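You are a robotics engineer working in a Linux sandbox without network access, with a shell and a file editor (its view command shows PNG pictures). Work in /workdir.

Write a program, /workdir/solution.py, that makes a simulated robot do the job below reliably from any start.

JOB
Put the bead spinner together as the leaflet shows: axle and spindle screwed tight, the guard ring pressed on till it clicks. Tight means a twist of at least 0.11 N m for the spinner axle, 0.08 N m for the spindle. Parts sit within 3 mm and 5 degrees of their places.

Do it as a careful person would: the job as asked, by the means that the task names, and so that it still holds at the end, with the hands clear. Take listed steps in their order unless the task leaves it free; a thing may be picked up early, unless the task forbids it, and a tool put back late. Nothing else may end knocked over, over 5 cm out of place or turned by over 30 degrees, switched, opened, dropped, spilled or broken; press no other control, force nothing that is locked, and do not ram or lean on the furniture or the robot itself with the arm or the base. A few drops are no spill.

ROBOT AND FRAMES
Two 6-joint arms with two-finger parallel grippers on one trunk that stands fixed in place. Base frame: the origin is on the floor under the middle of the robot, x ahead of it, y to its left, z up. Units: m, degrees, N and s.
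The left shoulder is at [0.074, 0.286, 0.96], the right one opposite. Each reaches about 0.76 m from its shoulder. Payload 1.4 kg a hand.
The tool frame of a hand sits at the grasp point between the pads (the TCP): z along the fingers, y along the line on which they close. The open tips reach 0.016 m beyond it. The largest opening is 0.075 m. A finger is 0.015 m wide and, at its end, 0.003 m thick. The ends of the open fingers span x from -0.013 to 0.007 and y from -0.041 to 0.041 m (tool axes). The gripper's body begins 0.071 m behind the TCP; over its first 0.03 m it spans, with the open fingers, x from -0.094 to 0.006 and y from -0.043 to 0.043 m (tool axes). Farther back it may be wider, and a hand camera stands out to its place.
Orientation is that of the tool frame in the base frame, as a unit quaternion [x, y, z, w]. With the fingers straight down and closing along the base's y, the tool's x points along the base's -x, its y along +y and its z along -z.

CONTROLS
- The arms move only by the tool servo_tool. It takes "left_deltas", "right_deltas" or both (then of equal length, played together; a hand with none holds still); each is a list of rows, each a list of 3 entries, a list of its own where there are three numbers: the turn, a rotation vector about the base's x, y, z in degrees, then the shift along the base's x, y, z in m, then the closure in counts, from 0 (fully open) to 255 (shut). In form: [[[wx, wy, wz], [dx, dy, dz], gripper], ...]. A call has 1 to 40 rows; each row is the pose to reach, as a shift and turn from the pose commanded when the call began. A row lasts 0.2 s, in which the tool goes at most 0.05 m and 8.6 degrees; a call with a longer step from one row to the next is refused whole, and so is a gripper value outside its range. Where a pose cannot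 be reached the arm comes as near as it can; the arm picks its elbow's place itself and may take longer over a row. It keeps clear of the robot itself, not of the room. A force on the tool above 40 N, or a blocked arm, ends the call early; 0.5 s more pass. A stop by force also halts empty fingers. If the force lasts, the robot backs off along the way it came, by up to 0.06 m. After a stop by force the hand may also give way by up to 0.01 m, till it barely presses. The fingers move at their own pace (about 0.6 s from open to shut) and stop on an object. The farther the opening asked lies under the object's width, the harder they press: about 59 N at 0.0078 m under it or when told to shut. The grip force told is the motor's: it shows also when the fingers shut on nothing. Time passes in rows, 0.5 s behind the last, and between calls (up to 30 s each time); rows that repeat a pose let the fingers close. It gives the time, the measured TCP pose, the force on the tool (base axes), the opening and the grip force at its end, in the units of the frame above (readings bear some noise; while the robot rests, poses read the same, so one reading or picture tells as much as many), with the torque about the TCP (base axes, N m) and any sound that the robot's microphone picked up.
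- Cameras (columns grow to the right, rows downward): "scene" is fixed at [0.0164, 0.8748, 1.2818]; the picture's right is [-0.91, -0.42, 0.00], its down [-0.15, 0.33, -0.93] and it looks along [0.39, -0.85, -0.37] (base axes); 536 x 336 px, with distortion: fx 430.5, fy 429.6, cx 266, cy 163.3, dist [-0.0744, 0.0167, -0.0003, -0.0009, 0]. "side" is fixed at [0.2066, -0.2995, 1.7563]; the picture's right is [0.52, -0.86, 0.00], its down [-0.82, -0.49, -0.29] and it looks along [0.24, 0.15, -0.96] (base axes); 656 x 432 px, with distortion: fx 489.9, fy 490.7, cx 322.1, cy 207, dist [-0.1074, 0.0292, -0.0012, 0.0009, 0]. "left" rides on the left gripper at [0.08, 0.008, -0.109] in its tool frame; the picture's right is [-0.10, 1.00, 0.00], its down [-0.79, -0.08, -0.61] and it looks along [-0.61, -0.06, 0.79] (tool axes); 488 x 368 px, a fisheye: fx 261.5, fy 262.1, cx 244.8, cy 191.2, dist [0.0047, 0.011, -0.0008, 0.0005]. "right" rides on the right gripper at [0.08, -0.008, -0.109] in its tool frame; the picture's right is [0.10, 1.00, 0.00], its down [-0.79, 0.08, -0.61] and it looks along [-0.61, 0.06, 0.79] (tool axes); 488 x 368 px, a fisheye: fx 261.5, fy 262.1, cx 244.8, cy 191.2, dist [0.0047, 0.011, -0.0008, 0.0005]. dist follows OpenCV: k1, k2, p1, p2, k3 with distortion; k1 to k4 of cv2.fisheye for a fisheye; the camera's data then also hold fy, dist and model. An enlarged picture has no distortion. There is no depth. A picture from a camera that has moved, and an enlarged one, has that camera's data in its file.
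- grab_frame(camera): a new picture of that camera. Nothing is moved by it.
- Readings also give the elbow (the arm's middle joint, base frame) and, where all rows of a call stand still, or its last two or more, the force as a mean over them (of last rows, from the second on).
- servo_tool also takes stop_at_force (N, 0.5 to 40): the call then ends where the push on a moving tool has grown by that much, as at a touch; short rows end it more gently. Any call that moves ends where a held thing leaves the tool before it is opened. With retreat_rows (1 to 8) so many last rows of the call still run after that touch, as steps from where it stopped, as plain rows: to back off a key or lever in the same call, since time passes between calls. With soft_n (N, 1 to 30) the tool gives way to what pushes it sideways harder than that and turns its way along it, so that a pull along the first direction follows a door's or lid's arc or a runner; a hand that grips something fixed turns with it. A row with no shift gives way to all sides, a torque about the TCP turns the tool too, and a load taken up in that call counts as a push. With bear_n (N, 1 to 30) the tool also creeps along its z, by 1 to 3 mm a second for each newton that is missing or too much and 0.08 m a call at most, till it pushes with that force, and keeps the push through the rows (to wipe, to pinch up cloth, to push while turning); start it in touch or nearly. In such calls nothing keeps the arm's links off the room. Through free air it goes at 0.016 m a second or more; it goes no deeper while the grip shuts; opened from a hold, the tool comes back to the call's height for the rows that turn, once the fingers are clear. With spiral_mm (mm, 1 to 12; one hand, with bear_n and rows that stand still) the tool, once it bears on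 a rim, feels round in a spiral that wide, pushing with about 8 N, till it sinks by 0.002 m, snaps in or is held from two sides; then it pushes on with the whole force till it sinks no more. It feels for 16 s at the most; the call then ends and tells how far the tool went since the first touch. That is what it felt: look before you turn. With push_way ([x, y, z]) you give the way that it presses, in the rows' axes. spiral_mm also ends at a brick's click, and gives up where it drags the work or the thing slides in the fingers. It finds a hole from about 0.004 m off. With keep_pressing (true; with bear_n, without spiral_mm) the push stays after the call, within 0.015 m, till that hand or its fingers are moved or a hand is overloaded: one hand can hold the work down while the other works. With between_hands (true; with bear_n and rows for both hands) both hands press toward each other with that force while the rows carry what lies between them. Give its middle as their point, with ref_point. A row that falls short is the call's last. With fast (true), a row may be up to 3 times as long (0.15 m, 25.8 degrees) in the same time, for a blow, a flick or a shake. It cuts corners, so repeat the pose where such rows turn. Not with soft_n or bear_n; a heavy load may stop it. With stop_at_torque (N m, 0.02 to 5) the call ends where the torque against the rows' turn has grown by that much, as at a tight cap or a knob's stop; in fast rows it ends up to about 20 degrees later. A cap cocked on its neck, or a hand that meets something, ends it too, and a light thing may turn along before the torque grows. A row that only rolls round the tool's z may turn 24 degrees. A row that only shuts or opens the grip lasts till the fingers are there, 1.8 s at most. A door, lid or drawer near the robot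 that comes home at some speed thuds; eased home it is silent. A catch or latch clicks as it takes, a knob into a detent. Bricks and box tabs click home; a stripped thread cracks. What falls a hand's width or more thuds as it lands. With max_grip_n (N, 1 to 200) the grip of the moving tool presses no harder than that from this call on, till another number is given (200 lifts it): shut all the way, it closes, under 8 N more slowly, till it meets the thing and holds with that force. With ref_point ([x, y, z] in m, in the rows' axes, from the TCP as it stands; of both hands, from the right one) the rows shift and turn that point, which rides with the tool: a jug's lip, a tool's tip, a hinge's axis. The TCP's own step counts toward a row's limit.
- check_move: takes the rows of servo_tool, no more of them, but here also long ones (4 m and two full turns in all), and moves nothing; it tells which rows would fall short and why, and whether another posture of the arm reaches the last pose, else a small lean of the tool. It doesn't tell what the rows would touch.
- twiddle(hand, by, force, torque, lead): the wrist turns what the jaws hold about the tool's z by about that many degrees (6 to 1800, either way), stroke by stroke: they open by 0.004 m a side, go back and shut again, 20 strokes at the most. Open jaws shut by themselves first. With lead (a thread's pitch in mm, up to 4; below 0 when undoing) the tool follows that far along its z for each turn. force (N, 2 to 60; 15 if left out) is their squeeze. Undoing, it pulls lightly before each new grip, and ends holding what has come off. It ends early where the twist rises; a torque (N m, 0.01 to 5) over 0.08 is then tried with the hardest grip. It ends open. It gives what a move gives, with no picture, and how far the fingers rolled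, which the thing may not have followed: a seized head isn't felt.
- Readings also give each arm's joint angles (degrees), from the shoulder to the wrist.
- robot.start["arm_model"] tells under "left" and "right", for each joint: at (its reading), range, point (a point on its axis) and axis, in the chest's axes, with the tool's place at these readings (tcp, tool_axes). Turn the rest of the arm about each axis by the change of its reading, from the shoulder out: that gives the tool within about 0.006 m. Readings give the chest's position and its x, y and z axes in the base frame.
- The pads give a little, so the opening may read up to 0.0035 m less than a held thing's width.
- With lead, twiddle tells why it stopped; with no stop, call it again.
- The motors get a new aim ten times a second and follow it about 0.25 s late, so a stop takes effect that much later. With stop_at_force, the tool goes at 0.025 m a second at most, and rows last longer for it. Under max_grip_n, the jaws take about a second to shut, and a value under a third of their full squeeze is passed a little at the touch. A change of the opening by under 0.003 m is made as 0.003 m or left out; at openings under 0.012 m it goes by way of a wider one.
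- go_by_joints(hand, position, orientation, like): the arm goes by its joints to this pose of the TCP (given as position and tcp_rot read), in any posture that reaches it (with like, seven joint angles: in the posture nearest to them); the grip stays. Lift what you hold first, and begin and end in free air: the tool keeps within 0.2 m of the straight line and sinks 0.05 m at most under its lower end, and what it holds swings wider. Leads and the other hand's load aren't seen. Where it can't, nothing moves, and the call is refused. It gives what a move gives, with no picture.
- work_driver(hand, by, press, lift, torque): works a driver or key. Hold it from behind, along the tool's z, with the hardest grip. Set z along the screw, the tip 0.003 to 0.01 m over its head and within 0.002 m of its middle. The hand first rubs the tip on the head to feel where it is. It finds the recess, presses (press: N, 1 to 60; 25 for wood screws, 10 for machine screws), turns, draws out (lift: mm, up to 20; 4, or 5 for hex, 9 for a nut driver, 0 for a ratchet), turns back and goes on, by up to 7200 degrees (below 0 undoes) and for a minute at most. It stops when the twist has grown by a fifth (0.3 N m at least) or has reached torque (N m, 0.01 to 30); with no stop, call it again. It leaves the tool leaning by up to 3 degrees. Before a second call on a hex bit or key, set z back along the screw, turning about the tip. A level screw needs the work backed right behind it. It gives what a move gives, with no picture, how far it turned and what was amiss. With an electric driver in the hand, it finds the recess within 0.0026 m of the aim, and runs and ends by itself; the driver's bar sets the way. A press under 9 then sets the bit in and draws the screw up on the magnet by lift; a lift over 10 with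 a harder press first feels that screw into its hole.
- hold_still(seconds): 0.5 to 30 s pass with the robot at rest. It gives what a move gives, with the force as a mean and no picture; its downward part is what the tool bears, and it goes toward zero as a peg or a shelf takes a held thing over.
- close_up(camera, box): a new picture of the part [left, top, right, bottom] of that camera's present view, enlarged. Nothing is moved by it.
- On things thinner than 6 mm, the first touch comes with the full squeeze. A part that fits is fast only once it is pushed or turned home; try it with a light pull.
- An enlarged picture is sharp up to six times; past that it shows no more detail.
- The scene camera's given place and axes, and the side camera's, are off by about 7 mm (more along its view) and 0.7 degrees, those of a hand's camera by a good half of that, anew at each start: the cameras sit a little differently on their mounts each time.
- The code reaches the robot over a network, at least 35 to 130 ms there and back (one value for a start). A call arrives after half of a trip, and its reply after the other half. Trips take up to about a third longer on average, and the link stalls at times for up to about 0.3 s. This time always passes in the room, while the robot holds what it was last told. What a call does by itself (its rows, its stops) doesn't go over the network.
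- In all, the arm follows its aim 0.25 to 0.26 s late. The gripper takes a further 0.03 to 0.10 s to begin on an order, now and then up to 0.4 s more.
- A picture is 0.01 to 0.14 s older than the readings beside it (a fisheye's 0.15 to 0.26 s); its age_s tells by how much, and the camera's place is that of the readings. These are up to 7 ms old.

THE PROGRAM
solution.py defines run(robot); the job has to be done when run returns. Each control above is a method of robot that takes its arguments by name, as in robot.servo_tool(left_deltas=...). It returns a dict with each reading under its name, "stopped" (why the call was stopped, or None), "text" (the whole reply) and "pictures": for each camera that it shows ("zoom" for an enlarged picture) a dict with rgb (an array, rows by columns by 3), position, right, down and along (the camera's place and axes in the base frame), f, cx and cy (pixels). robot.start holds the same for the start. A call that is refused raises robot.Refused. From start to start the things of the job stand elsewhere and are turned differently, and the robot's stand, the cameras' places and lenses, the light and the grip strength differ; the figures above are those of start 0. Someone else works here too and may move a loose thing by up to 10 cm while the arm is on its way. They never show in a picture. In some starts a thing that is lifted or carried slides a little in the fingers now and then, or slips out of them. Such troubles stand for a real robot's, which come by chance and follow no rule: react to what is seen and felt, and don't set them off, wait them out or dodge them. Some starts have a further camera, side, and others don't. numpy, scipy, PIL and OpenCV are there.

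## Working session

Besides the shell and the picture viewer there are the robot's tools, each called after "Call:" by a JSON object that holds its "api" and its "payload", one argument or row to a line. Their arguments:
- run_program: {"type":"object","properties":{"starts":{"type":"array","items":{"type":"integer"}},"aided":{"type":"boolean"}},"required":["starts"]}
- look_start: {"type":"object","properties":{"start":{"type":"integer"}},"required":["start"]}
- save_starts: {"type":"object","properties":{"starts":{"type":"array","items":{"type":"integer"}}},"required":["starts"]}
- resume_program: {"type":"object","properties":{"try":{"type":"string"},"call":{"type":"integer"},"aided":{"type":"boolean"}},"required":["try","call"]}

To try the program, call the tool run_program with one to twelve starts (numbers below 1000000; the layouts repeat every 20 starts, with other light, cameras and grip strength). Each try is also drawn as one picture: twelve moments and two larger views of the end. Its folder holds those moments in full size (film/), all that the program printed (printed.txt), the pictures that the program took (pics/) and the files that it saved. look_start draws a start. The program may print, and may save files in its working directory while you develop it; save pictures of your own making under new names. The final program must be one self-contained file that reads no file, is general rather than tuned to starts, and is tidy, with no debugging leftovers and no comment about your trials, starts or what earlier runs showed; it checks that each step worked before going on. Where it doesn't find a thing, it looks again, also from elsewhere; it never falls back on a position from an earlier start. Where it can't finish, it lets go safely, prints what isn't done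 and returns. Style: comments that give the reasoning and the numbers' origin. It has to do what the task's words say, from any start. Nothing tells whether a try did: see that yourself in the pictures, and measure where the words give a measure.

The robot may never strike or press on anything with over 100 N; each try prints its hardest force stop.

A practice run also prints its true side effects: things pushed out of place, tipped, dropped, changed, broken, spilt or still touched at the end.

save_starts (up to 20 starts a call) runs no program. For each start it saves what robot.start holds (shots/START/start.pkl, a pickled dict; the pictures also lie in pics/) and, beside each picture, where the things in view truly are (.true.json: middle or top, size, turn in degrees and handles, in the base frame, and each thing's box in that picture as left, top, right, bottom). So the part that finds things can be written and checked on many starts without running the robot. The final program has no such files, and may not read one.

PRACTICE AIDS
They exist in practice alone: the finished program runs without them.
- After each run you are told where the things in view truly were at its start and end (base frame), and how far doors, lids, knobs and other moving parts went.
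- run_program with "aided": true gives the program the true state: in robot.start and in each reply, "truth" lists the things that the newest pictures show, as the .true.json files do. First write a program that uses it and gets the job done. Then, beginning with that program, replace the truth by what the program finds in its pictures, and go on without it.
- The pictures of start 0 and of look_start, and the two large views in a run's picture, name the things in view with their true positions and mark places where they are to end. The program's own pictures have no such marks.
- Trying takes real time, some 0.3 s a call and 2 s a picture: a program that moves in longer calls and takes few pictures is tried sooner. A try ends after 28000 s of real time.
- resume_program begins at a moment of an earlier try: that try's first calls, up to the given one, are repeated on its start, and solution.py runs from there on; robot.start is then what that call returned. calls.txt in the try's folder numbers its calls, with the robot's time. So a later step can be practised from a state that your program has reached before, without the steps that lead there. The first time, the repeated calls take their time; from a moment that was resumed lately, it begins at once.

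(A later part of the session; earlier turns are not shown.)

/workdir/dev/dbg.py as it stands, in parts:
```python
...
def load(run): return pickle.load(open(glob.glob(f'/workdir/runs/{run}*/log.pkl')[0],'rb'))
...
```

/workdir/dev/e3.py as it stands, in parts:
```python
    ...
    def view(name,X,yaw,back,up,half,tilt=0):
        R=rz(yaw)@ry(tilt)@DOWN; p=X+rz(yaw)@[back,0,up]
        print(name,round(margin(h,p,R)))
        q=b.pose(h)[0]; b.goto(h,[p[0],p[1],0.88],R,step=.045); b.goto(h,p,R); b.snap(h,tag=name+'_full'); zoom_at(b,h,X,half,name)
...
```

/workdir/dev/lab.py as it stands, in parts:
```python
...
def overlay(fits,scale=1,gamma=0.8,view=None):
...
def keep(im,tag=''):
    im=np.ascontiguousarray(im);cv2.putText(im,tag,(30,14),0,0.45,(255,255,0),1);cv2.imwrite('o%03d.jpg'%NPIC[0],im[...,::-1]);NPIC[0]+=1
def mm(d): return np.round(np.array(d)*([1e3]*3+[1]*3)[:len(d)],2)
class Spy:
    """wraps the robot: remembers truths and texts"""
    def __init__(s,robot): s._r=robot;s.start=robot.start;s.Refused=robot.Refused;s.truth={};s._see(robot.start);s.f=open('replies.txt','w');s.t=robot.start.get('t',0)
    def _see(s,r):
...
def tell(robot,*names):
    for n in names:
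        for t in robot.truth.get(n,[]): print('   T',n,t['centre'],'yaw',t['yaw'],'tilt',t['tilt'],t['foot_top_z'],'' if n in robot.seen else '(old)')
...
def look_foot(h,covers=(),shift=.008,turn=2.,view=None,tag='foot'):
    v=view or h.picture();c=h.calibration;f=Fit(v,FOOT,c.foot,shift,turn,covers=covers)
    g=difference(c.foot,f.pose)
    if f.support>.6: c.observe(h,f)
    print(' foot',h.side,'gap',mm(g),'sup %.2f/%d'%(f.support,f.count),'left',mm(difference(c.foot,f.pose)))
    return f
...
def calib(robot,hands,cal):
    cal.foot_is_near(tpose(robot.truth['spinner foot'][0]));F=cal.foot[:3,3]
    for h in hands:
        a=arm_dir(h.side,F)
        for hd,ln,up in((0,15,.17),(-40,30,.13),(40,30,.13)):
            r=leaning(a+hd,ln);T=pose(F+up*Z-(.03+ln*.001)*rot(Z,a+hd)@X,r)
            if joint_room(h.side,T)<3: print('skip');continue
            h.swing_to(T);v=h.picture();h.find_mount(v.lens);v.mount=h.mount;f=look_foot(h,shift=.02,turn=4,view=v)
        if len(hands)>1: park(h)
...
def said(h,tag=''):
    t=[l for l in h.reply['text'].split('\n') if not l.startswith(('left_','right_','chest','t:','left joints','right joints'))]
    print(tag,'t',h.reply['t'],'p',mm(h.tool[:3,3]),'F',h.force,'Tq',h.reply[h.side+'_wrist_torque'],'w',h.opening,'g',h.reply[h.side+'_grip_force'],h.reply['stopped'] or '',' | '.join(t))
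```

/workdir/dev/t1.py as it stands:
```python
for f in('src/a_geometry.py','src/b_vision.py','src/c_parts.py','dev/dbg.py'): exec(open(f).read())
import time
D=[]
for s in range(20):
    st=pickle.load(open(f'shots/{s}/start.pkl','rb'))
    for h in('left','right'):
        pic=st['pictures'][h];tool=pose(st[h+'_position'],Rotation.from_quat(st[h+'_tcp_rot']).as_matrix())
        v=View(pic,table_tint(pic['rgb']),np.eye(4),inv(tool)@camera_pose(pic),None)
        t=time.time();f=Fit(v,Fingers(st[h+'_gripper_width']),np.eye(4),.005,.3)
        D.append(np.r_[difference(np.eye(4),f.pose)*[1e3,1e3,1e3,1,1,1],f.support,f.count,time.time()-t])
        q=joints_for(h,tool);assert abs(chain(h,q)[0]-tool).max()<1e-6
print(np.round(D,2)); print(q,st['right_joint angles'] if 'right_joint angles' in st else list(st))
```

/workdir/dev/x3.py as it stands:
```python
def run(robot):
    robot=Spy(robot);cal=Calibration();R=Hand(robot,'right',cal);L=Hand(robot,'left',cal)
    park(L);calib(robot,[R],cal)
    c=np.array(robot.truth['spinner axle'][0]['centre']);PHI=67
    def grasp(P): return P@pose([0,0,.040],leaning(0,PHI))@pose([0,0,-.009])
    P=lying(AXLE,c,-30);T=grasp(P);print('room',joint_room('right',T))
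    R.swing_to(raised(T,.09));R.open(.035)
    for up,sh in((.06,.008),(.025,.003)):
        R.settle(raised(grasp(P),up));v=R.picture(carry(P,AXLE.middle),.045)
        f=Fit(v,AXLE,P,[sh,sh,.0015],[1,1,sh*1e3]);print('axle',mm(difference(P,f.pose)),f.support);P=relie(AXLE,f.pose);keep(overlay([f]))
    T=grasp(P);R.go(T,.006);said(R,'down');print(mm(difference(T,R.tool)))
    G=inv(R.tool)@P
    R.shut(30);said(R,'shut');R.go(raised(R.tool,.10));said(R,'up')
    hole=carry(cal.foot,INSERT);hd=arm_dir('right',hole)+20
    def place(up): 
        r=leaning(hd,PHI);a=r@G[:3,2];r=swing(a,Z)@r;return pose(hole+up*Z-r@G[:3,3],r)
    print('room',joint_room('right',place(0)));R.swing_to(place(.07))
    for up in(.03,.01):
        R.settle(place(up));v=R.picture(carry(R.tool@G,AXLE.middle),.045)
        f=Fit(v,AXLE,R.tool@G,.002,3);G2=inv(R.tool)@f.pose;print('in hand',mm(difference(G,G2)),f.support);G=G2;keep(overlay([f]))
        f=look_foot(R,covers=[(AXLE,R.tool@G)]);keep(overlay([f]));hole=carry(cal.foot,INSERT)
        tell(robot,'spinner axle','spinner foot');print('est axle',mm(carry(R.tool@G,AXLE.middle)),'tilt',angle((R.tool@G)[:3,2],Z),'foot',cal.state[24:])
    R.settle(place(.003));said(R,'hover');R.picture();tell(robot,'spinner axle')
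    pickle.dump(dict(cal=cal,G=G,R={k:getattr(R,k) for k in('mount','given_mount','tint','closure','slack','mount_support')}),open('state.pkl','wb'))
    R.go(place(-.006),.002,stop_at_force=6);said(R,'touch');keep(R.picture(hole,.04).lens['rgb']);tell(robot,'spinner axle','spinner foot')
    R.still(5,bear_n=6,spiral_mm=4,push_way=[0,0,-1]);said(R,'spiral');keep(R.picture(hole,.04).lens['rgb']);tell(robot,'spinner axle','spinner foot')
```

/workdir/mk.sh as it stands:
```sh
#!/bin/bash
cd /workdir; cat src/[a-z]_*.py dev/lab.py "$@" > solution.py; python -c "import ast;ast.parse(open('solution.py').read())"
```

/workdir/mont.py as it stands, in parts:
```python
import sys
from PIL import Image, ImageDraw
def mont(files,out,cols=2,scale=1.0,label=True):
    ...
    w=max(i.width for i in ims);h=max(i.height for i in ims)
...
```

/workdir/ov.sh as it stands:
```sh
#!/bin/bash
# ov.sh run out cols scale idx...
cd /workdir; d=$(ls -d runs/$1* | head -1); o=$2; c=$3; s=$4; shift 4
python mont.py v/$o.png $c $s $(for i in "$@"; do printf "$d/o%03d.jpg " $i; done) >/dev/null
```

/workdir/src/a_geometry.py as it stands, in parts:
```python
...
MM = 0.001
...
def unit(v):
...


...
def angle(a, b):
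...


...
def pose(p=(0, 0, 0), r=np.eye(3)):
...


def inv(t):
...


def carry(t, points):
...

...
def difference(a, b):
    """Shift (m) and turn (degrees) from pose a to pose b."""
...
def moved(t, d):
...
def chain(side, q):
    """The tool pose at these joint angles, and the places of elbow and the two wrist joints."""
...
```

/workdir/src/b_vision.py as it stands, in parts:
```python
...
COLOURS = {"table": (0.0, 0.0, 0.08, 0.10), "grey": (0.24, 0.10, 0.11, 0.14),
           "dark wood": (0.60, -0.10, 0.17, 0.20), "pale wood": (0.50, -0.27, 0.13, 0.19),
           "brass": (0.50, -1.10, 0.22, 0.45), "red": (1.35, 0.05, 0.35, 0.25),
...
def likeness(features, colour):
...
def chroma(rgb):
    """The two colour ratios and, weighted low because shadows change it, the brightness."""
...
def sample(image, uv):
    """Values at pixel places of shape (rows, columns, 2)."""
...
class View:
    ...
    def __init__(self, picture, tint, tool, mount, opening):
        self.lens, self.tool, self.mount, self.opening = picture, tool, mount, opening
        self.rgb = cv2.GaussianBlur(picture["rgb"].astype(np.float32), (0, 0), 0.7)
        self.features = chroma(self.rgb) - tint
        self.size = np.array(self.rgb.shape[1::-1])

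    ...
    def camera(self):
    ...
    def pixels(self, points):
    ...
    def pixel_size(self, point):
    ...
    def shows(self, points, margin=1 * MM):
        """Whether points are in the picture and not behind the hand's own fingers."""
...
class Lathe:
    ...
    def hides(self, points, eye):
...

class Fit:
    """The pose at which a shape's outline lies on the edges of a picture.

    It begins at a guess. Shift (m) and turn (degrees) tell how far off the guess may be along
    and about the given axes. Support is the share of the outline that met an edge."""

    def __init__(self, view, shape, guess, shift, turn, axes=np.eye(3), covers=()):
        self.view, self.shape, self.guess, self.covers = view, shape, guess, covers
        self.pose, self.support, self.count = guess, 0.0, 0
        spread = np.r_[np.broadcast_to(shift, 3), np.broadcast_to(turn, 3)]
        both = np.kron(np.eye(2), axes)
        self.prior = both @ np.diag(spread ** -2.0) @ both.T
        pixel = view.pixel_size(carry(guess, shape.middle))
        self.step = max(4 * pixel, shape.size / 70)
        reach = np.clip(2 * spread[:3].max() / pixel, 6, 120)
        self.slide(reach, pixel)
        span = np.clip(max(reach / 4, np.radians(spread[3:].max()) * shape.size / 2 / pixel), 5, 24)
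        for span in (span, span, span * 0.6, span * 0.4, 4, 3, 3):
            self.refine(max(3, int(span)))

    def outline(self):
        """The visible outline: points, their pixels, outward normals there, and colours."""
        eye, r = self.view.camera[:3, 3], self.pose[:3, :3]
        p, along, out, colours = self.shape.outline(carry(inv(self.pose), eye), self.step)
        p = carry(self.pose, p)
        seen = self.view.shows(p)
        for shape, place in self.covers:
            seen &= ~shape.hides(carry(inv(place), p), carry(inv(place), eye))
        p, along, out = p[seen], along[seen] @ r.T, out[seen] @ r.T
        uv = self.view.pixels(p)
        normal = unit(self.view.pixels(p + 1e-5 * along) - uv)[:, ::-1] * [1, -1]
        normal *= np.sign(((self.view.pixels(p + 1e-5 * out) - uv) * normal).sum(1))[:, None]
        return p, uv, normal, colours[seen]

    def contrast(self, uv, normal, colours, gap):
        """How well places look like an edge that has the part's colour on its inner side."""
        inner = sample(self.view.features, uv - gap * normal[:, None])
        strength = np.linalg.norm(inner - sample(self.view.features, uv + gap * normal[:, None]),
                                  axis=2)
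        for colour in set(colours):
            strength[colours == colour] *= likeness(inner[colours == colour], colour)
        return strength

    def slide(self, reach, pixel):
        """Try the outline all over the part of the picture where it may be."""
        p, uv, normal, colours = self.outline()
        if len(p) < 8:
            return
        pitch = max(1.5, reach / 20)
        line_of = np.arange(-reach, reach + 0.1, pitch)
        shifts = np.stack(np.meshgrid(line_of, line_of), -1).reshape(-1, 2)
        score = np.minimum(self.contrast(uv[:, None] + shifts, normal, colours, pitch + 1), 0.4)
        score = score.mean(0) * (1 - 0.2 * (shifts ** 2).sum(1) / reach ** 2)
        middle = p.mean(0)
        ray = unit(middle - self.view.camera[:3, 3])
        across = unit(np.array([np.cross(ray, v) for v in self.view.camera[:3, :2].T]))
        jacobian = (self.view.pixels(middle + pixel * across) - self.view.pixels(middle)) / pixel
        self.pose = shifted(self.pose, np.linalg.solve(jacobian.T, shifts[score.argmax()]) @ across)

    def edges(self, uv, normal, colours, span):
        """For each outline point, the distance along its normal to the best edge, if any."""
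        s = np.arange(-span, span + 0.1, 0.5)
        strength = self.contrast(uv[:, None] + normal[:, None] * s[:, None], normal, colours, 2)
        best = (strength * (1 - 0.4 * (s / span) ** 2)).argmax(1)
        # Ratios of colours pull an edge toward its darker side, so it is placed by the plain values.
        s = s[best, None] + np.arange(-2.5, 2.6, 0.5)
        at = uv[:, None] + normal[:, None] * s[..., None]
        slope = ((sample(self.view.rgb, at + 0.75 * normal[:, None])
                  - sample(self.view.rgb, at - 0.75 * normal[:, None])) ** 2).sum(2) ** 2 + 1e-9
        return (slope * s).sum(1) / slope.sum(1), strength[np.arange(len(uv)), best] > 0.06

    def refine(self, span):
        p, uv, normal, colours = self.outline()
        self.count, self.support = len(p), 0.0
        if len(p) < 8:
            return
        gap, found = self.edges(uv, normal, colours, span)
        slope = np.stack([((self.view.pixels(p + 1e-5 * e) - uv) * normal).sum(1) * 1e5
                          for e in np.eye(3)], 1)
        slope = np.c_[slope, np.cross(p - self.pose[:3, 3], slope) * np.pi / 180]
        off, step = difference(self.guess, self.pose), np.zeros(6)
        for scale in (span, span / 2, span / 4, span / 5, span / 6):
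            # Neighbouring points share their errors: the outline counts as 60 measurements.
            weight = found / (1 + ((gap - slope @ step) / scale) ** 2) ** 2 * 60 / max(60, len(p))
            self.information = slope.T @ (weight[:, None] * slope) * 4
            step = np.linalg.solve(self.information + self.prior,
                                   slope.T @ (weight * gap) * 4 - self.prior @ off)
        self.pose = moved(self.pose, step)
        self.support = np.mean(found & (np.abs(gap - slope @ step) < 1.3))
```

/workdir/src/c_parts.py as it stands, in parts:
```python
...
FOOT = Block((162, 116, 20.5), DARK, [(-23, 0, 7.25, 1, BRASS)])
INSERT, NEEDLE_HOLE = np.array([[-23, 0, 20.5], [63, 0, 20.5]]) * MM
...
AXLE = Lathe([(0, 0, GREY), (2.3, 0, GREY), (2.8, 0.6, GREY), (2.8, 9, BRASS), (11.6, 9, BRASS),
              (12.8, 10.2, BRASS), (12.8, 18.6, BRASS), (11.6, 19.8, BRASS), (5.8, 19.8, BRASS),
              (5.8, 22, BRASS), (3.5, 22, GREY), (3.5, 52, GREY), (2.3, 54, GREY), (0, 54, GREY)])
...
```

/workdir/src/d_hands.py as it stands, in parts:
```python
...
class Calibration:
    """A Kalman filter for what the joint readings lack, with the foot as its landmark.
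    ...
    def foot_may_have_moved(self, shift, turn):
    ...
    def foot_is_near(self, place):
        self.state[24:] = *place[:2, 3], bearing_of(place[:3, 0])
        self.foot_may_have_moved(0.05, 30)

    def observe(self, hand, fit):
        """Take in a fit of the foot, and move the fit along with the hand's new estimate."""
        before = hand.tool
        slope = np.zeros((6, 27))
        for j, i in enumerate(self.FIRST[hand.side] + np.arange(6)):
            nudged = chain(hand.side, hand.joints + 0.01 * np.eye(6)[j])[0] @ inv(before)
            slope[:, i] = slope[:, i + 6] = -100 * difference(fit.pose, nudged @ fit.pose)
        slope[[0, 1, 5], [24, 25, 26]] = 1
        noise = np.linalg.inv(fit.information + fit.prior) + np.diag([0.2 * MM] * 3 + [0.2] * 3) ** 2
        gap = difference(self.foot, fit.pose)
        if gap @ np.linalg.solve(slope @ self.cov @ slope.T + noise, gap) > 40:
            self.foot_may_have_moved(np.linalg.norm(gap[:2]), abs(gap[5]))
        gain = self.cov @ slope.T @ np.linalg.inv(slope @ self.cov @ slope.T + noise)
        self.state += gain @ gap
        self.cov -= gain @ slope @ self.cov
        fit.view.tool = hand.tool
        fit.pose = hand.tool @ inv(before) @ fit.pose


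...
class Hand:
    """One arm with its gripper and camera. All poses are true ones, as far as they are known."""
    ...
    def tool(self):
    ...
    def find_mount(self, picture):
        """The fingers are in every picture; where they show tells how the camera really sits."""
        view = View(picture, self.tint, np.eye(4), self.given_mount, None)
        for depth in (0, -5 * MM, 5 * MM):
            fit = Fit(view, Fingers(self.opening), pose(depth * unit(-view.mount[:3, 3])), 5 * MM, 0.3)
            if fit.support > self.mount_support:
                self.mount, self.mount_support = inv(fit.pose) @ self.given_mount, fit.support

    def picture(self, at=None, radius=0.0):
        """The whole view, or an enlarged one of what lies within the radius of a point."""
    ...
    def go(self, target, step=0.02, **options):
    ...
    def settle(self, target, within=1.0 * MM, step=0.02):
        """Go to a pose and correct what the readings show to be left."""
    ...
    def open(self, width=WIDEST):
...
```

View /workdir/v/a1.png

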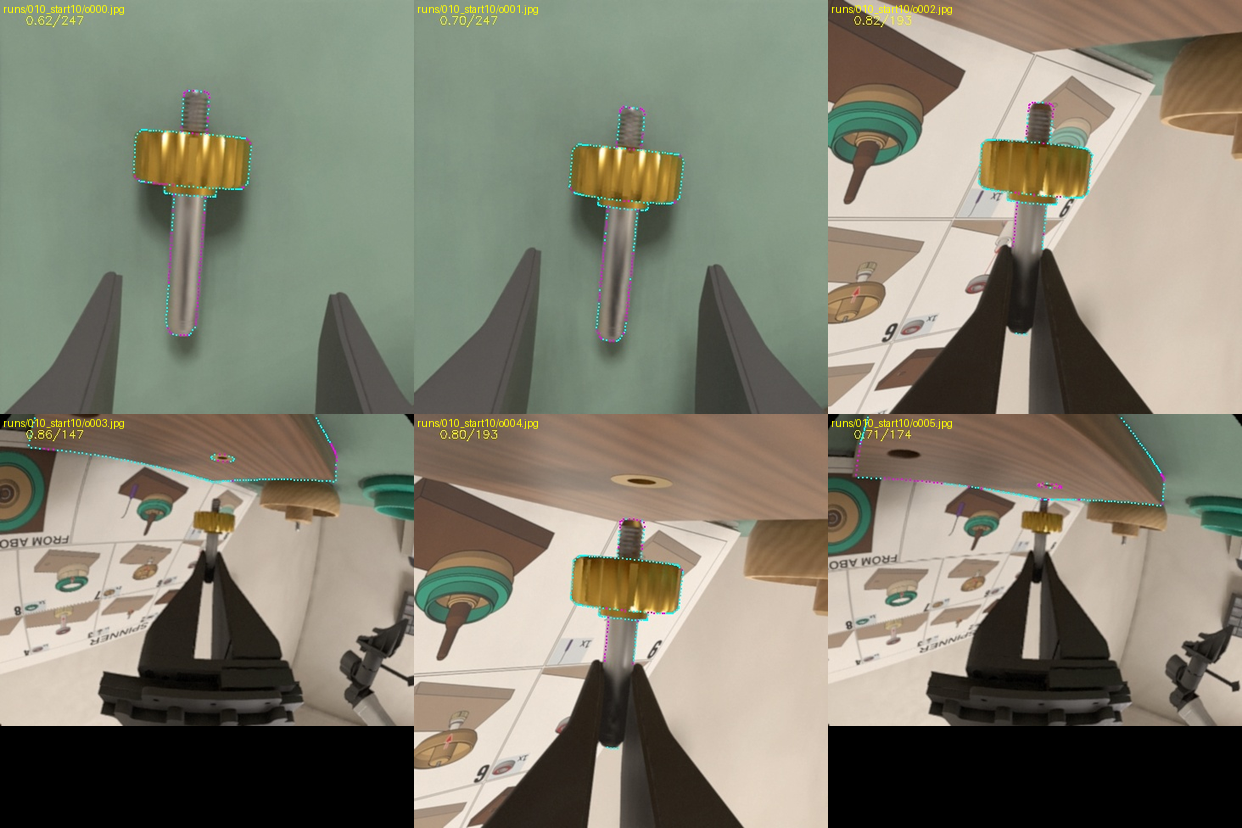

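```bash
cd /workdir; cat >> dev/lab.py <<'E'
def dump(name,robot,cal,hands,**k):
    robot.f.flush();n=open('replies.txt').read().count('\n--- ')+1
    pickle.dump(dict(cal=cal.__dict__,start=robot.start,truth=robot.truth,hands={h.side:{a:b for a,b in h.__dict__.items() if a not in('robot','calibration')} for h in hands},k=k),open('/workdir/st_%s.pkl'%name,'wb'));print('dumped',name,'at call',n,'t',robot.t)
def undump(name,robot):
    d=pickle.load(open('/workdir/st_%s.pkl'%name,'rb'));now=robot.start;robot=Spy(robot);robot.start=d['start'];robot.truth=d['truth'];cal=Calibration();cal.__dict__.update(d['cal']);H={}
    for s,hd in d['hands'].items():
        h=Hand.__new__(Hand);h.__dict__.update(hd);h.robot=robot;h.calibration=cal;H[s]=h
    return robot,cal,H['left'],H['right'],d['k']
E
python - <<'E'
s=open('/workdir/dev/x3.py').read()
a=s.index("    pickle.dump(");b=s.index("    R.go(place(-.006)")
s=s[:a]+"    dump('hover',robot,cal,[L,R],G=G)\n"+s[b:]+"    dump('in',robot,cal,[L,R],G=G)\n"
s=s.replace("f=look_foot(h,","f=look_foot(h,")
open('/workdir/dev/x3.py','w').write(s)
s=open('/workdir/dev/lab.py').read()
s=s.replace("f=look_foot(h,shift=.02,turn=4,view=v)","f=look_foot(h,shift=.02,turn=4,view=v);keep(overlay([f]))")
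s=s.replace("'left',mm(difference(c.foot,f.pose)))","'left',mm(difference(c.foot,f.pose)),'sd',mm(np.sqrt(np.diag(np.linalg.inv(f.information+f.prior)))))")
open('/workdir/dev/lab.py','w').write(s)
E
./mk.sh dev/x3.py
```

```text
(no output)
```

Call:
{"api": "run_program", "payload": {
  "starts": [10],
  "aided": true
}}

```text
start 10: the program ran to its end; ended at 66 s after 36 calls; force stops 0; side effects: sp axle is still touched; picture: runs/011_start10/film.png
truly, at the start (base frame, m): spinner foot middle [0.464, -0.097, 0.75], turned -87.0 degrees; ball bearing middle [0.388, -0.274, 0.768], turned 91.0 degrees; ball bearing middle [0.304, -0.276, 0.768], turned 91.0 degrees; spacer sleeve middle [0.346, -0.275, 0.773], turned 91.0 degrees; spinner bowl middle [0.459, 0.086, 0.77], turned 88.0 degrees; beading needle middle [0.476, -0.275, 0.796], turned 111.0 degrees; spinner axle middle [0.335, -0.083, 0.753], turned -11.0 degrees; guard ring middle [0.331, 0.064, 0.752], turned -84.0 degrees; spindle middle [0.296, -0.159, 0.75], turned -178.0 degrees; peg block middle [0.394, -0.274, 0.755], turned -89.0 degrees; brake cheek middle [0.358, -0.465, 0.774], turned -93.0 degrees; plain cheek middle [0.428, -0.465, 0.771], turned -86.0 degrees; coil bridge middle [0.503, -0.425, 0.779], turned 3.0 degrees; leaflet middle [0.64, -0.075, 0.873], turned -90.0 degrees; brake cheek middle [0.358, -0.545, 0.774], turned -87.0 degrees; plain cheek middle [0.428, -0.545, 0.771], turned -94.0 degrees
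truly, at the end (base frame, m): spinner foot middle [0.465, -0.098, 0.75], turned -86.0 degrees; ball bearing middle [0.388, -0.274, 0.768], turned 91.0 degrees; ball bearing middle [0.304, -0.276, 0.768], turned 91.0 degrees; spacer sleeve middle [0.346, -0.275, 0.773], turned 91.0 degrees; spinner bowl middle [0.459, 0.086, 0.77], turned 88.0 degrees; beading needle middle [0.476, -0.275, 0.796], turned 111.0 degrees; spinner axle middle [0.484, -0.053, 0.789], turned -135.0 degrees; guard ring middle [0.331, 0.064, 0.752], turned -84.0 degrees; spindle middle [0.296, -0.159, 0.75], turned -178.0 degrees; leaflet middle [0.64, -0.075, 0.873], turned -90.0 degrees; peg block middle [0.394, -0.274, 0.755], turned -89.0 degrees; coil bridge middle [0.503, -0.425, 0.779], turned 3.0 degrees; plain cheek middle [0.428, -0.465, 0.771], turned -86.0 degrees; brake cheek middle [0.358, -0.465, 0.774], turned -93.0 degrees
 0.34 0.16]
room 34.39178700358592
axle [-1.19  1.95  0.4   0.22  0.38  0.17] 0.5813008130081301
axle [ 0.02 -0.52  2.45  0.46  0.81  0.6 ] 0.6558704453441295
down t 27.5 p [347.86 -90.2  764.5 ] F [0.  0.5 1.4] Tq [-0.04, -0.01, -0.05] w 0.0349 g 0.0  
[-0.73 -0.79  1.41 -0.16  0.03 -0.03]
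shut t 29.6 p [348.06 -89.61 762.97] F [ 0.4  0.5 -0.7] Tq [0.02, 0.02, 0.0] w 0.0067 g 39.5  
up t 31.8 p [347.22 -89.07 862.6 ] F [ 0.5 -0.6 -1.6] Tq [0.02, -0.05, -0.01] w 0.0067 g 39.8  
room 32.97650419012096
in hand [-0.16 -0.51 -2.35 -0.05  0.74  0.11] 0.7593582887700535
 foot right gap [13.94 -1.66 -2.8   0.79 -0.28  0.75] sup 0.80/144 left [ 0.49  0.78 -0.49  0.41 -0.44  0.29] sd [0.5  1.74 0.29 0.21 0.27 0.61]
   T spinner axle [0.466, -0.057, 0.817] yaw -132.0 tilt 1 [0.79, 0.845] 
   T spinner foot [0.464, -0.097, 0.75] yaw -87.0 tilt 0 [0.74, 0.761] 
est axle [463.32 -61.36 820.55] tilt 0.7280684382844318 foot [  0.48  -0.09 -86.92]
in hand [-0.08 -0.05  0.12  0.03 -0.17 -0.08] 0.7914438502673797
 foot right gap [-0.25 -0.94  1.02  0.35 -0.35  0.17] sup 0.65/175 left [ 0.02 -0.15 -0.03  0.14 -0.18  0.05] sd [0.2  0.5  0.15 0.11 0.13 0.23]
   T spinner axle [0.479, -0.057, 0.795] yaw -132.0 tilt 1 [0.768, 0.823] 
   T spinner foot [0.464, -0.097, 0.75] yaw -87.0 tilt 0 [0.74, 0.761] 
est axle [475.43 -62.02 796.64] tilt 0.18643315422416346 foot [  0.48  -0.09 -86.92]
hover t 46.4 p [469.35 -70.18 805.98] F [-0.5  1.9 -0.5] Tq [-0.03, 0.04, -0.02] w 0.0067 g 40.4  
   T spinner axle [0.478, -0.059, 0.788] yaw -132.0 tilt 0 [0.761, 0.816] 
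dumped hover at call 32 t 46.4
touch t 48.1 p [471.47 -68.73 805.56] F [-0.4 -0.7 -0.2] Tq [-0.01, -0.06, -0.02] w 0.0067 g 39.2 stopped in row 5 (right hand): the force on the tool changed by as much as was asked; the commanded pose now lies on the row's line, as far along as the tool got stopped in row 5 (right hand): the force on the tool changed by as much as was asked; the commanded pose now lies on the row's line, as far along as the tool got
   T spinner axle [0.481, -0.057, 0.788] yaw -132.0 tilt 1 [0.761, 0.816] 
   T spinner foot [0.464, -0.097, 0.75] yaw -87.0 tilt 0 [0.74, 0.761] 
spiral t 65.9 p [471.29 -64.65 803.49] F [4.3 3.6 6.5] Tq [-0.65, 0.47, 0.06] w 0.0067 g 39.4  the right tool went since the first touch: [-0.0028, 0.0036, 0.0003]
   T spinner axle [0.484, -0.053, 0.789] yaw -135.0 tilt 9 [0.76, 0.819] 
   T spinner foot [0.465, -0.098, 0.75] yaw -86.0 tilt 0 [0.74, 0.761] 
dumped in at call 36 t 65.9
```

```bash
cd /workdir; head -3 runs/011_start10/printed.txt; ./ov.sh 011 a2 3 0.8 0 1 2 8 9 10
```

```text
 foot right gap [-1.06  8.9   3.27  0.62  0.16 -1.29] sup 0.89/150 left [-0.03 -0.02  0.05 -0.01  0.05  0.  ] sd [0.29 0.21 0.57 0.41 0.39 0.17]
 foot right gap [-0.35  0.74 -2.1   2.37  0.66  0.25] sup 0.96/166 left [-0.17 -0.04  0.32  0.42  0.37  0.19] sd [0.27 0.11 0.28 0.25 0.2  0.19]
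 foot right gap [ 5.74  9.58 -2.68 -1.46 -1.91 -0.42] sup 0.84/166 left [ 0.06  0.1  -0.05 -0.11 -0.34 -0.11] sd [0.17 0.36 0.4  0.2  0.34 0.16]
```

View /workdir/v/a2.png

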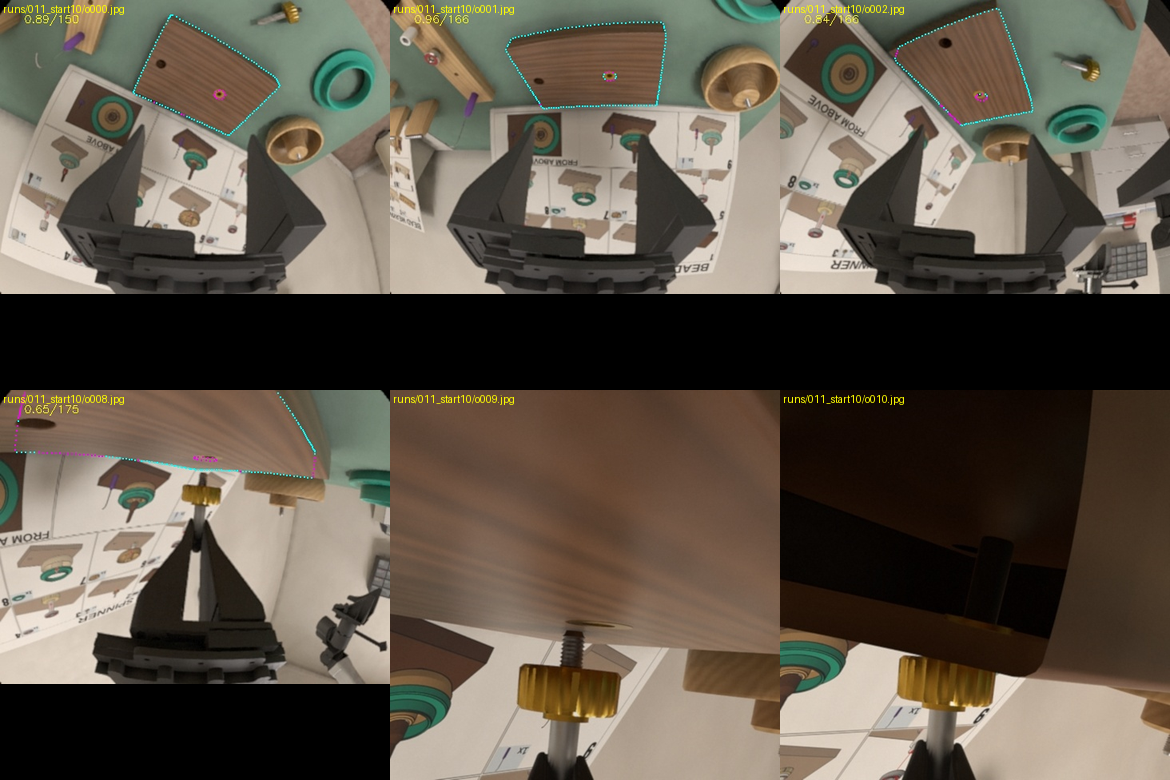

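```bash
cd /workdir; python - <<'E'
s=open('src/b_vision.py').read()
a=s.index("class Fit:")
s=s[:a]+'''class Fit:
    """The pose at which a shape's outline lies on the edges of a picture.

    It begins at a guess whose spread (m and degrees, as a covariance) tells how far off it may
    be. Support is the share of the outline that met an edge."""

    def __init__(self, view, shape, guess, spread, covers=()):
        self.view, self.shape, self.guess, self.covers = view, shape, guess, covers
        self.pose, self.support, self.count = guess, 0.0, 0
        self.prior, self.information = np.linalg.inv(spread), np.zeros((6, 6))
        pixel = view.pixel_size(carry(guess, shape.middle))
        self.step = max(4 * pixel, shape.size / 70)
        shift, turn = np.sqrt(np.diag(spread)).reshape(2, 3).max(1)
        reach = np.clip(2.5 * shift / pixel, 6, 120)
        span = np.clip(max(reach / 2, np.radians(turn) * shape.size / pixel), 6, 30)
        if reach > 12:
            self.slide(reach, pixel)
        for span in (span, span, max(5, span / 2)):
            self.search(int(span))
        for span in (4, 3, 3):
            self.refine(span)

    def outline(self):
        """The visible outline: points, their pixels, outward normals there, and colours."""
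        eye, r = self.view.camera[:3, 3], self.pose[:3, :3]
        p, along, out, colours = self.shape.outline(carry(inv(self.pose), eye), self.step)
        p = carry(self.pose, p)
        seen = self.view.shows(p)
        for shape, place in self.covers:
            seen &= ~shape.hides(carry(inv(place), p), carry(inv(place), eye))
        p, along, out = p[seen], along[seen] @ r.T, out[seen] @ r.T
        uv = self.view.pixels(p)
        normal = unit(self.view.pixels(p + 1e-5 * along) - uv)[:, ::-1] * [1, -1]
        normal *= np.sign(((self.view.pixels(p + 1e-5 * out) - uv) * normal).sum(1))[:, None]
        return p, uv, normal, colours[seen]

    def slopes(self, p, uv, normal):
        """How far each outline point moves outward, in pixels, as the pose changes."""
        slope = np.stack([((self.view.pixels(p + 1e-5 * e) - uv) * normal).sum(1) * 1e5
                          for e in np.eye(3)], 1)
        return np.c_[slope, np.cross(p - self.pose[:3, 3], slope) * np.pi / 180]

    def contrast(self, uv, normal, colours, gap):
        """How well places look like an edge with the part's colour inside and another outside."""
        inner = sample(self.view.features, uv - gap * normal[:, None])
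        outer = sample(self.view.features, uv + gap * normal[:, None])
        strength = np.linalg.norm(inner - outer, axis=2)
        strength /= np.hypot(strength, 0.25)
        for colour in set(colours):
            rows = colours == colour
            strength[rows] *= likeness(inner[rows], colour) * (1 - 0.5 * likeness(outer[rows], colour))
        return strength

    def slide(self, reach, pixel):
        """Try the outline all over the part of the picture where it may be."""
        p, uv, normal, colours = self.outline()
        if len(p) < 8:
            return
        pitch = max(1.5, reach / 20)
        line_of = np.arange(-reach, reach + 0.1, pitch)
        shifts = np.stack(np.meshgrid(line_of, line_of), -1).reshape(-1, 2)
        score = self.contrast(uv[:, None] + shifts, normal, colours, pitch + 1)
        score = score.mean(0) * (1 - 0.2 * (shifts ** 2).sum(1) / reach ** 2)
        # The likeliest change of the pose that brings about the best shift in the picture.
        middle = p.mean(0)
        slope = self.slopes(np.array([middle] * 2), self.view.pixels(middle), np.eye(2))
        self.pose = moved(self.pose, np.linalg.solve(self.prior + slope.T @ slope,
                                                     slope.T @ shifts[score.argmax()]))

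    def search(self, span):
        """Draw many small sets of edges near the outline, and keep the pose of the set that
        the rest of the outline agrees with best."""
        p, uv, normal, colours = self.outline()
        if len(p) < 8:
            return
        s = np.arange(-span, span + 1.0)
        profile = self.contrast(uv[:, None] + normal[:, None] * s[:, None], normal, colours, 2)
        peaks = profile * (profile >= cv2.dilate(profile, np.ones((1, 5))))
        chance = peaks.ravel().astype(float) ** 3 + 1e-12
        point, offset = np.divmod(np.random.default_rng(0).choice(
            chance.size, (600, 7), p=chance / chance.sum()), len(s))
        slope, off = self.slopes(p, uv, normal), difference(self.guess, self.pose)
        rows = slope[point].transpose(0, 2, 1)
        steps = np.linalg.solve(rows @ slope[point] + self.prior,
                                rows @ s[offset][..., None] - (self.prior @ off)[:, None])[..., 0]
        steps[0] = 0
        near = np.pad(cv2.GaussianBlur(peaks, (7, 1), 1.3), ((0, 0), (1, 1))) / 0.31
        met = near[np.arange(len(p)), np.clip(np.round(steps @ slope.T) + span + 1, 0,
                                              len(s) + 1).astype(int)]
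        doubt = (((steps + off) @ self.prior) * (steps + off)).sum(1)
        self.pose = moved(self.pose, steps[(met.mean(1) - 0.002 * doubt).argmax()])

    def edges(self, uv, normal, colours, span):
        """For each outline point, the distance along its normal to the best edge, if any."""
        s = np.arange(-span, span + 0.1, 0.5)
        strength = self.contrast(uv[:, None] + normal[:, None] * s[:, None], normal, colours, 2)
        best = (strength * (1 - 0.4 * (s / span) ** 2)).argmax(1)
        # Ratios of colours pull an edge toward its darker side, so it is placed by the plain values.
        s = s[best, None] + np.arange(-2.5, 2.6, 0.5)
        at = uv[:, None] + normal[:, None] * s[..., None]
        slope = ((sample(self.view.rgb, at + 0.75 * normal[:, None])
                  - sample(self.view.rgb, at - 0.75 * normal[:, None])) ** 2).sum(2) ** 2 + 1e-9
        return (slope * s).sum(1) / slope.sum(1), strength[np.arange(len(uv)), best] > 0.12

    def refine(self, span):
        p, uv, normal, colours = self.outline()
        self.count, self.support = len(p), 0.0
        if len(p) < 8:
            return
        gap, found = self.edges(uv, normal, colours, span)
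        slope = self.slopes(p, uv, normal)
        off, step = difference(self.guess, self.pose), np.zeros(6)
        for scale in (span, span / 2, span / 3, span / 4, span / 4):
            # Edges are good to half a pixel, and neighbours share their errors: the whole
            # outline counts as 60 measurements.
            weight = found / (1 + ((gap - slope @ step) / scale) ** 2) ** 2 * 240 / max(60, len(p))
            self.information = slope.T @ (weight[:, None] * slope)
            step = np.linalg.solve(self.information + self.prior,
                                   slope.T @ (weight * gap) - self.prior @ off)
        self.pose = moved(self.pose, step)
        self.support = np.mean(found & (np.abs(gap - slope @ step) < 1.3))


def spread(shift, turn, axes=np.eye(3)):
    """The covariance of a pose that is so far off (m, degrees) along and about these axes."""
    both = np.kron(np.eye(2), axes)
    return both @ np.diag(np.r_[np.broadcast_to(shift, 3), np.broadcast_to(turn, 3)] ** 2) @ both.T
'''
s=s.replace('"dark wood": (0.60, -0.10, 0.17, 0.20)','"dark wood": (0.57, -0.10, 0.18, 0.20)')
open('src/b_vision.py','w').write(s)
s=open('src/d_hands.py').read()
s=s.replace("unit(-view.mount[:3, 3])), 5 * MM, 0.3)","unit(-view.mount[:3, 3])),\n                      spread(4 * MM, 0.3))")
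a=s.index("    def observe(");b=s.index("        noise = np")
s=s[:a]+'''    def slopes(self, hand, place):
        """How a thing's place, as this hand sees it, hangs on the hand's joint errors."""
        slope, back = np.zeros((6, 27)), inv(hand.tool) @ place
        for j, i in enumerate(self.FIRST[hand.side] + np.arange(6)):
            nudged = chain(hand.side, hand.joints + 0.01 * np.eye(6)[j])[0]
            slope[:, i] = slope[:, i + 6] = -100 * difference(place, nudged @ back)
        return slope

    def foot_slopes(self, hand):
        slope = self.slopes(hand, self.foot)
        slope[[0, 1, 5], [24, 25, 26]] = 1
        return slope

    def foot_spread(self, hand):
        """How far from its expected pose this hand may find the foot, generously."""
        slope = self.foot_slopes(hand)
        return 2 * slope @ self.cov @ slope.T + spread(1 * MM, 0.4)

    def observe(self, hand, fit):
        """Take in a fit of the foot, and move the fit along with the hand's new estimate."""
        before, slope = hand.tool, self.foot_slopes(hand)
'''+s[b:]
s=s.replace("np.linalg.inv(fit.information + fit.prior) + np.diag([0.2 * MM] * 3 + [0.2] * 3) ** 2","np.linalg.inv(fit.information + fit.prior) + spread(0.2 * MM, 0.2)")
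s=s.replace("self.foot_may_have_moved(0.05, 30)","self.cov[24:], self.cov[:, 24:] = 0, 0\n        self.foot_may_have_moved(0.01, 4)")
open('src/d_hands.py','w').write(s)
s=open('dev/lab.py').read()
s=s.replace("f=Fit(v,FOOT,c.foot,shift,turn,covers=covers)","f=Fit(v,FOOT,c.foot,c.foot_spread(h),covers=covers)")
s+='''
_Fit=Fit;FITLOG=[]
class Fit(_Fit):
    def __init__(s,view,shape,guess,spread,covers=()):
        _Fit.__init__(s,view,shape,guess,spread,covers)
        nm=lambda sh:next((k for k,v in globals().items() if v is sh and k.isupper()),None)
        if nm(shape) and SPY:
            with open('fits.pkl','ab') as f: pickle.dump(dict(lens=view.lens,tint=view.tint,tool=view.tool,mount=view.mount,opening=view.opening,shape=nm(shape),guess=guess,spread=spread,covers=[(nm(a),b) for a,b in covers],pose=s.pose,support=s.support,truth=SPY[0].seen),f)
SPY=[]
'''
s=s.replace("s._r=robot;s.start","SPY[:]=[s];s._r=robot;s.start")
open('dev/lab.py','w').write(s)
s=open('src/b_vision.py').read()
s=s.replace("        self.features = chroma(self.rgb) - tint","        self.tint, self.features = tint, chroma(self.rgb) - tint")
open('src/b_vision.py','w').write(s)
s=open('dev/x3.py').read()
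s=s.replace("[sh,sh,.0015],[1,1,sh*1e3])","spread([sh,sh,.0015],[1,1,sh*1e3]))").replace("R.tool@G,.002,3)","R.tool@G,spread(.002,3))")
a=s.index("    R.go(place(-.006)")
s=s[:a]
s=s.replace("place(.003)","place(.005)")
open('dev/x3.py','w').write(s)
s=open('dev/t1.py').read()
s=s.replace(".005,.3)","spread(.004,.3))").replace("print(np.round(D,2));","print(np.round(D,2)[:,6],np.mean(D,0));")
open('dev/t1.py','w').write(s)
E
python dev/t1.py; ./mk.sh dev/x3.py
```

```text
[0.91 0.9  0.93 0.93 0.83 0.93 0.91 0.9  0.95 0.92 0.94 0.93 0.94 0.92 0.94 0.94 0.94 0.95 0.88 0.95 0.91 0.94 0.87 0.91 0.92 0.91 0.94 0.93 0.92 0.87 0.56 0.93 0.92
 0.95 0.92 0.91 0.87 0.94 0.95 0.94] [ 0.7285 -0.9037  0.5694  0.0216 -0.0564 -0.003   0.9097 98.      0.0485]
[ 9.655   5.251  90.2022 84.0177 89.6255  9.7713] [9.7, 5.2, 0.0, 90.3, 83.9, 89.7, 9.7]
```

Call:
{"api": "run_program", "payload": {
  "starts": [10],
  "aided": true
}}

```text
start 10: the program ran to its end; ended at 43 s after 28 calls; force stops 0; side effects: sp axle is still touched; picture: runs/012_start10/film.png
truly, at the start (base frame, m): spinner foot middle [0.464, -0.097, 0.75], turned -87.0 degrees; ball bearing middle [0.388, -0.274, 0.768], turned 91.0 degrees; ball bearing middle [0.304, -0.276, 0.768], turned 91.0 degrees; spacer sleeve middle [0.346, -0.275, 0.773], turned 91.0 degrees; spinner bowl middle [0.459, 0.086, 0.77], turned 88.0 degrees; beading needle middle [0.476, -0.275, 0.796], turned 111.0 degrees; spinner axle middle [0.335, -0.083, 0.753], turned -11.0 degrees; guard ring middle [0.331, 0.064, 0.752], turned -84.0 degrees; spindle middle [0.296, -0.159, 0.75], turned -178.0 degrees; peg block middle [0.394, -0.274, 0.755], turned -89.0 degrees; brake cheek middle [0.358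, -0.465, 0.774], turned -93.0 degrees; plain cheek middle [0.428, -0.465, 0.771], turned -86.0 degrees; coil bridge middle [0.503, -0.425, 0.779], turned 3.0 degrees; leaflet middle [0.64, -0.075, 0.873], turned -90.0 degrees; brake cheek middle [0.358, -0.545, 0.774], turned -87.0 degrees; plain cheek middle [0.428, -0.545, 0.771], turned -94.0 degrees
truly, at the end (base frame, m): spinner foot middle [0.464, -0.097, 0.75], turned -87.0 degrees; ball bearing middle [0.388, -0.274, 0.768], turned 91.0 degrees; ball bearing middle [0.304, -0.276, 0.768], turned 91.0 degrees; spacer sleeve middle [0.346, -0.275, 0.773], turned 91.0 degrees; spinner bowl middle [0.459, 0.086, 0.77], turned 88.0 degrees; beading needle middle [0.476, -0.275, 0.796], turned 111.0 degrees; spinner axle middle [0.465, -0.073, 0.792], turned -131.0 degrees; guard ring middle [0.331, 0.064, 0.752], turned -84.0 degrees; spindle middle [0.296, -0.159, 0.75], turned -178.0 degrees; leaflet middle [0.64, -0.075, 0.873], turned -90.0 degrees; peg block middle [0.394, -0.274, 0.755], turned -89.0 degrees; coil bridge middle [0.503, -0.425, 0.779], turned 3.0 degrees; plain cheek middle [0.428, -0.465, 0.771], turned -86.0 degrees; brake cheek middle [0.358, -0.465, 0.774], turned -93.0 degrees
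 foot right gap [-1.08  8.54  3.59  0.23  0.21 -1.22] sup 0.95/150 left [-0.11 -0.03  0.07 -0.09  0.1  -0.02] sd [0.26 0.19 0.5  0.34 0.35 0.15]
 foot right gap [-1.12  0.73 -3.24  2.2   0.85  0.  ] sup 0.95/166 left [-0.11 -0.16  0.22  0.38  0.29  0.15] sd [0.25 0.11 0.27 0.25 0.18 0.17]
 foot right gap [ 5.85 -1.63  1.91  1.74 -0.74  0.34] sup 0.93/159 left [ 0.27  0.23 -0.6   0.76  0.11  0.22] sd [0.15 0.3  0.34 0.21 0.3  0.14]
room 34.39178700358592
axle [-4.01 -1.81  2.49  0.43  0.78  1.28] 0.7056451612903226
axle [ 0.07 -0.23 -0.04  0.17  0.32  0.13] 0.7137096774193549
down t 25.7 p [344.94 -92.76 761.71] F [-1.5 -1.2  0.4] Tq [-0.03, 0.01, 0.02] w 0.0349 g 0.1  
[-1.09 -0.31 -1.07 -0.13 -0.01  0.12]
shut t 27.8 p [344.52 -92.33 760.81] F [-1.6  0.3  0. ] Tq [-0.01, 0.0, 0.01] w 0.0067 g 39.1  
up t 30.0 p [345.3  -93.88 858.7 ] F [ 1.2  0.3 -1.1] Tq [0.01, -0.08, -0.01] w 0.0067 g 39.8  
room 31.338660354138796
in hand [-0.64 -0.47 -1.11  0.03  0.1  -0.06] 0.8052631578947368
 foot right gap [-1.14 -0.15  1.98  0.29 -0.53  0.14] sup 0.95/147 left [-0.02 -0.01 -0.    0.1  -0.13 -0.  ] sd [0.2  0.23 0.11 0.1  0.11 0.22]
   T spinner axle [0.466, -0.073, 0.816] yaw -131.0 tilt 1 [0.789, 0.843] 
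   T spinner foot [0.464, -0.097, 0.75] yaw -87.0 tilt 0 [0.74, 0.761] 
est axle [464.73 -75.6  815.48] tilt 0.7086430590712668 foot [  0.46  -0.1  -86.9 ]
in hand [-0.05 -0.03  0.04  0.02 -0.2  -0.05] 0.7947368421052632
 foot right gap [ 0.87 -1.03  0.77  0.15 -0.4  -0.16] sup 0.90/185 left [ 0.01 -0.06 -0.01  0.13 -0.15  0.04] sd [0.16 0.06 0.11 0.08 0.1  0.1 ]
   T spinner axle [0.465, -0.072, 0.798] yaw -131.0 tilt 0 [0.77, 0.825] 
   T spinner foot [0.464, -0.097, 0.75] yaw -87.0 tilt 0 [0.74, 0.761] 
est axle [463.5  -75.   797.01] tilt 0.059921000562316126 foot [  0.46  -0.1  -86.97]
hover t 42.7 p [458.61 -81.67 807.33] F [-0.2  0.7  0.1] Tq [-0.02, 0.05, -0.02] w 0.0067 g 40.1  
   T spinner axle [0.465, -0.073, 0.792] yaw -131.0 tilt 0 [0.765, 0.82] 
dumped hover at call 28 t 42.7
```

```bash
cd /workdir; sed -i 's/(12.8, 10.2, BRASS), (12.8, 18.6, BRASS)/(13, 10.2, BRASS), (13, 18.6, BRASS)/' src/c_parts.py; cat > dev/x4.py <<'E'
def run(robot):
    robot,cal,L,R,k=undump('hover',robot);G=k['G']
    hole=carry(cal.foot,INSERT)
    v=R.picture(carry(R.tool@G,AXLE.middle),.045);f=Fit(v,AXLE,R.tool@G,spread(.002,3));G2=inv(R.tool)@f.pose;print('in hand',mm(difference(G,G2)),f.support);G=G2
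    r=R.tool[:3,:3]
    def place(up): return pose(hole+up*Z-r@G[:3,3],r)
    R.settle(place(.003),.0006)
    for up in(.001,-.001,-.003,-.005,-.008):
        R.go(place(up),.002);said(R,str(up));keep(R.picture(hole,.03).lens['rgb']);tell(robot,'spinner axle');print('  tip',mm(carry(R.tool@G,np.zeros(3))-hole),angle((R.tool@G)[:3,2],Z))
    dump('in',robot,cal,[L,R],G=G)
    R.open(.02);said(R,'open');robot.hold_still(seconds=1);keep(R.picture(hole,.05).lens['rgb']);tell(robot,'spinner axle','spinner foot')
    dump('open',robot,cal,[L,R],G=G)
E
./mk.sh dev/x4.py
```

```text
(no output)
```

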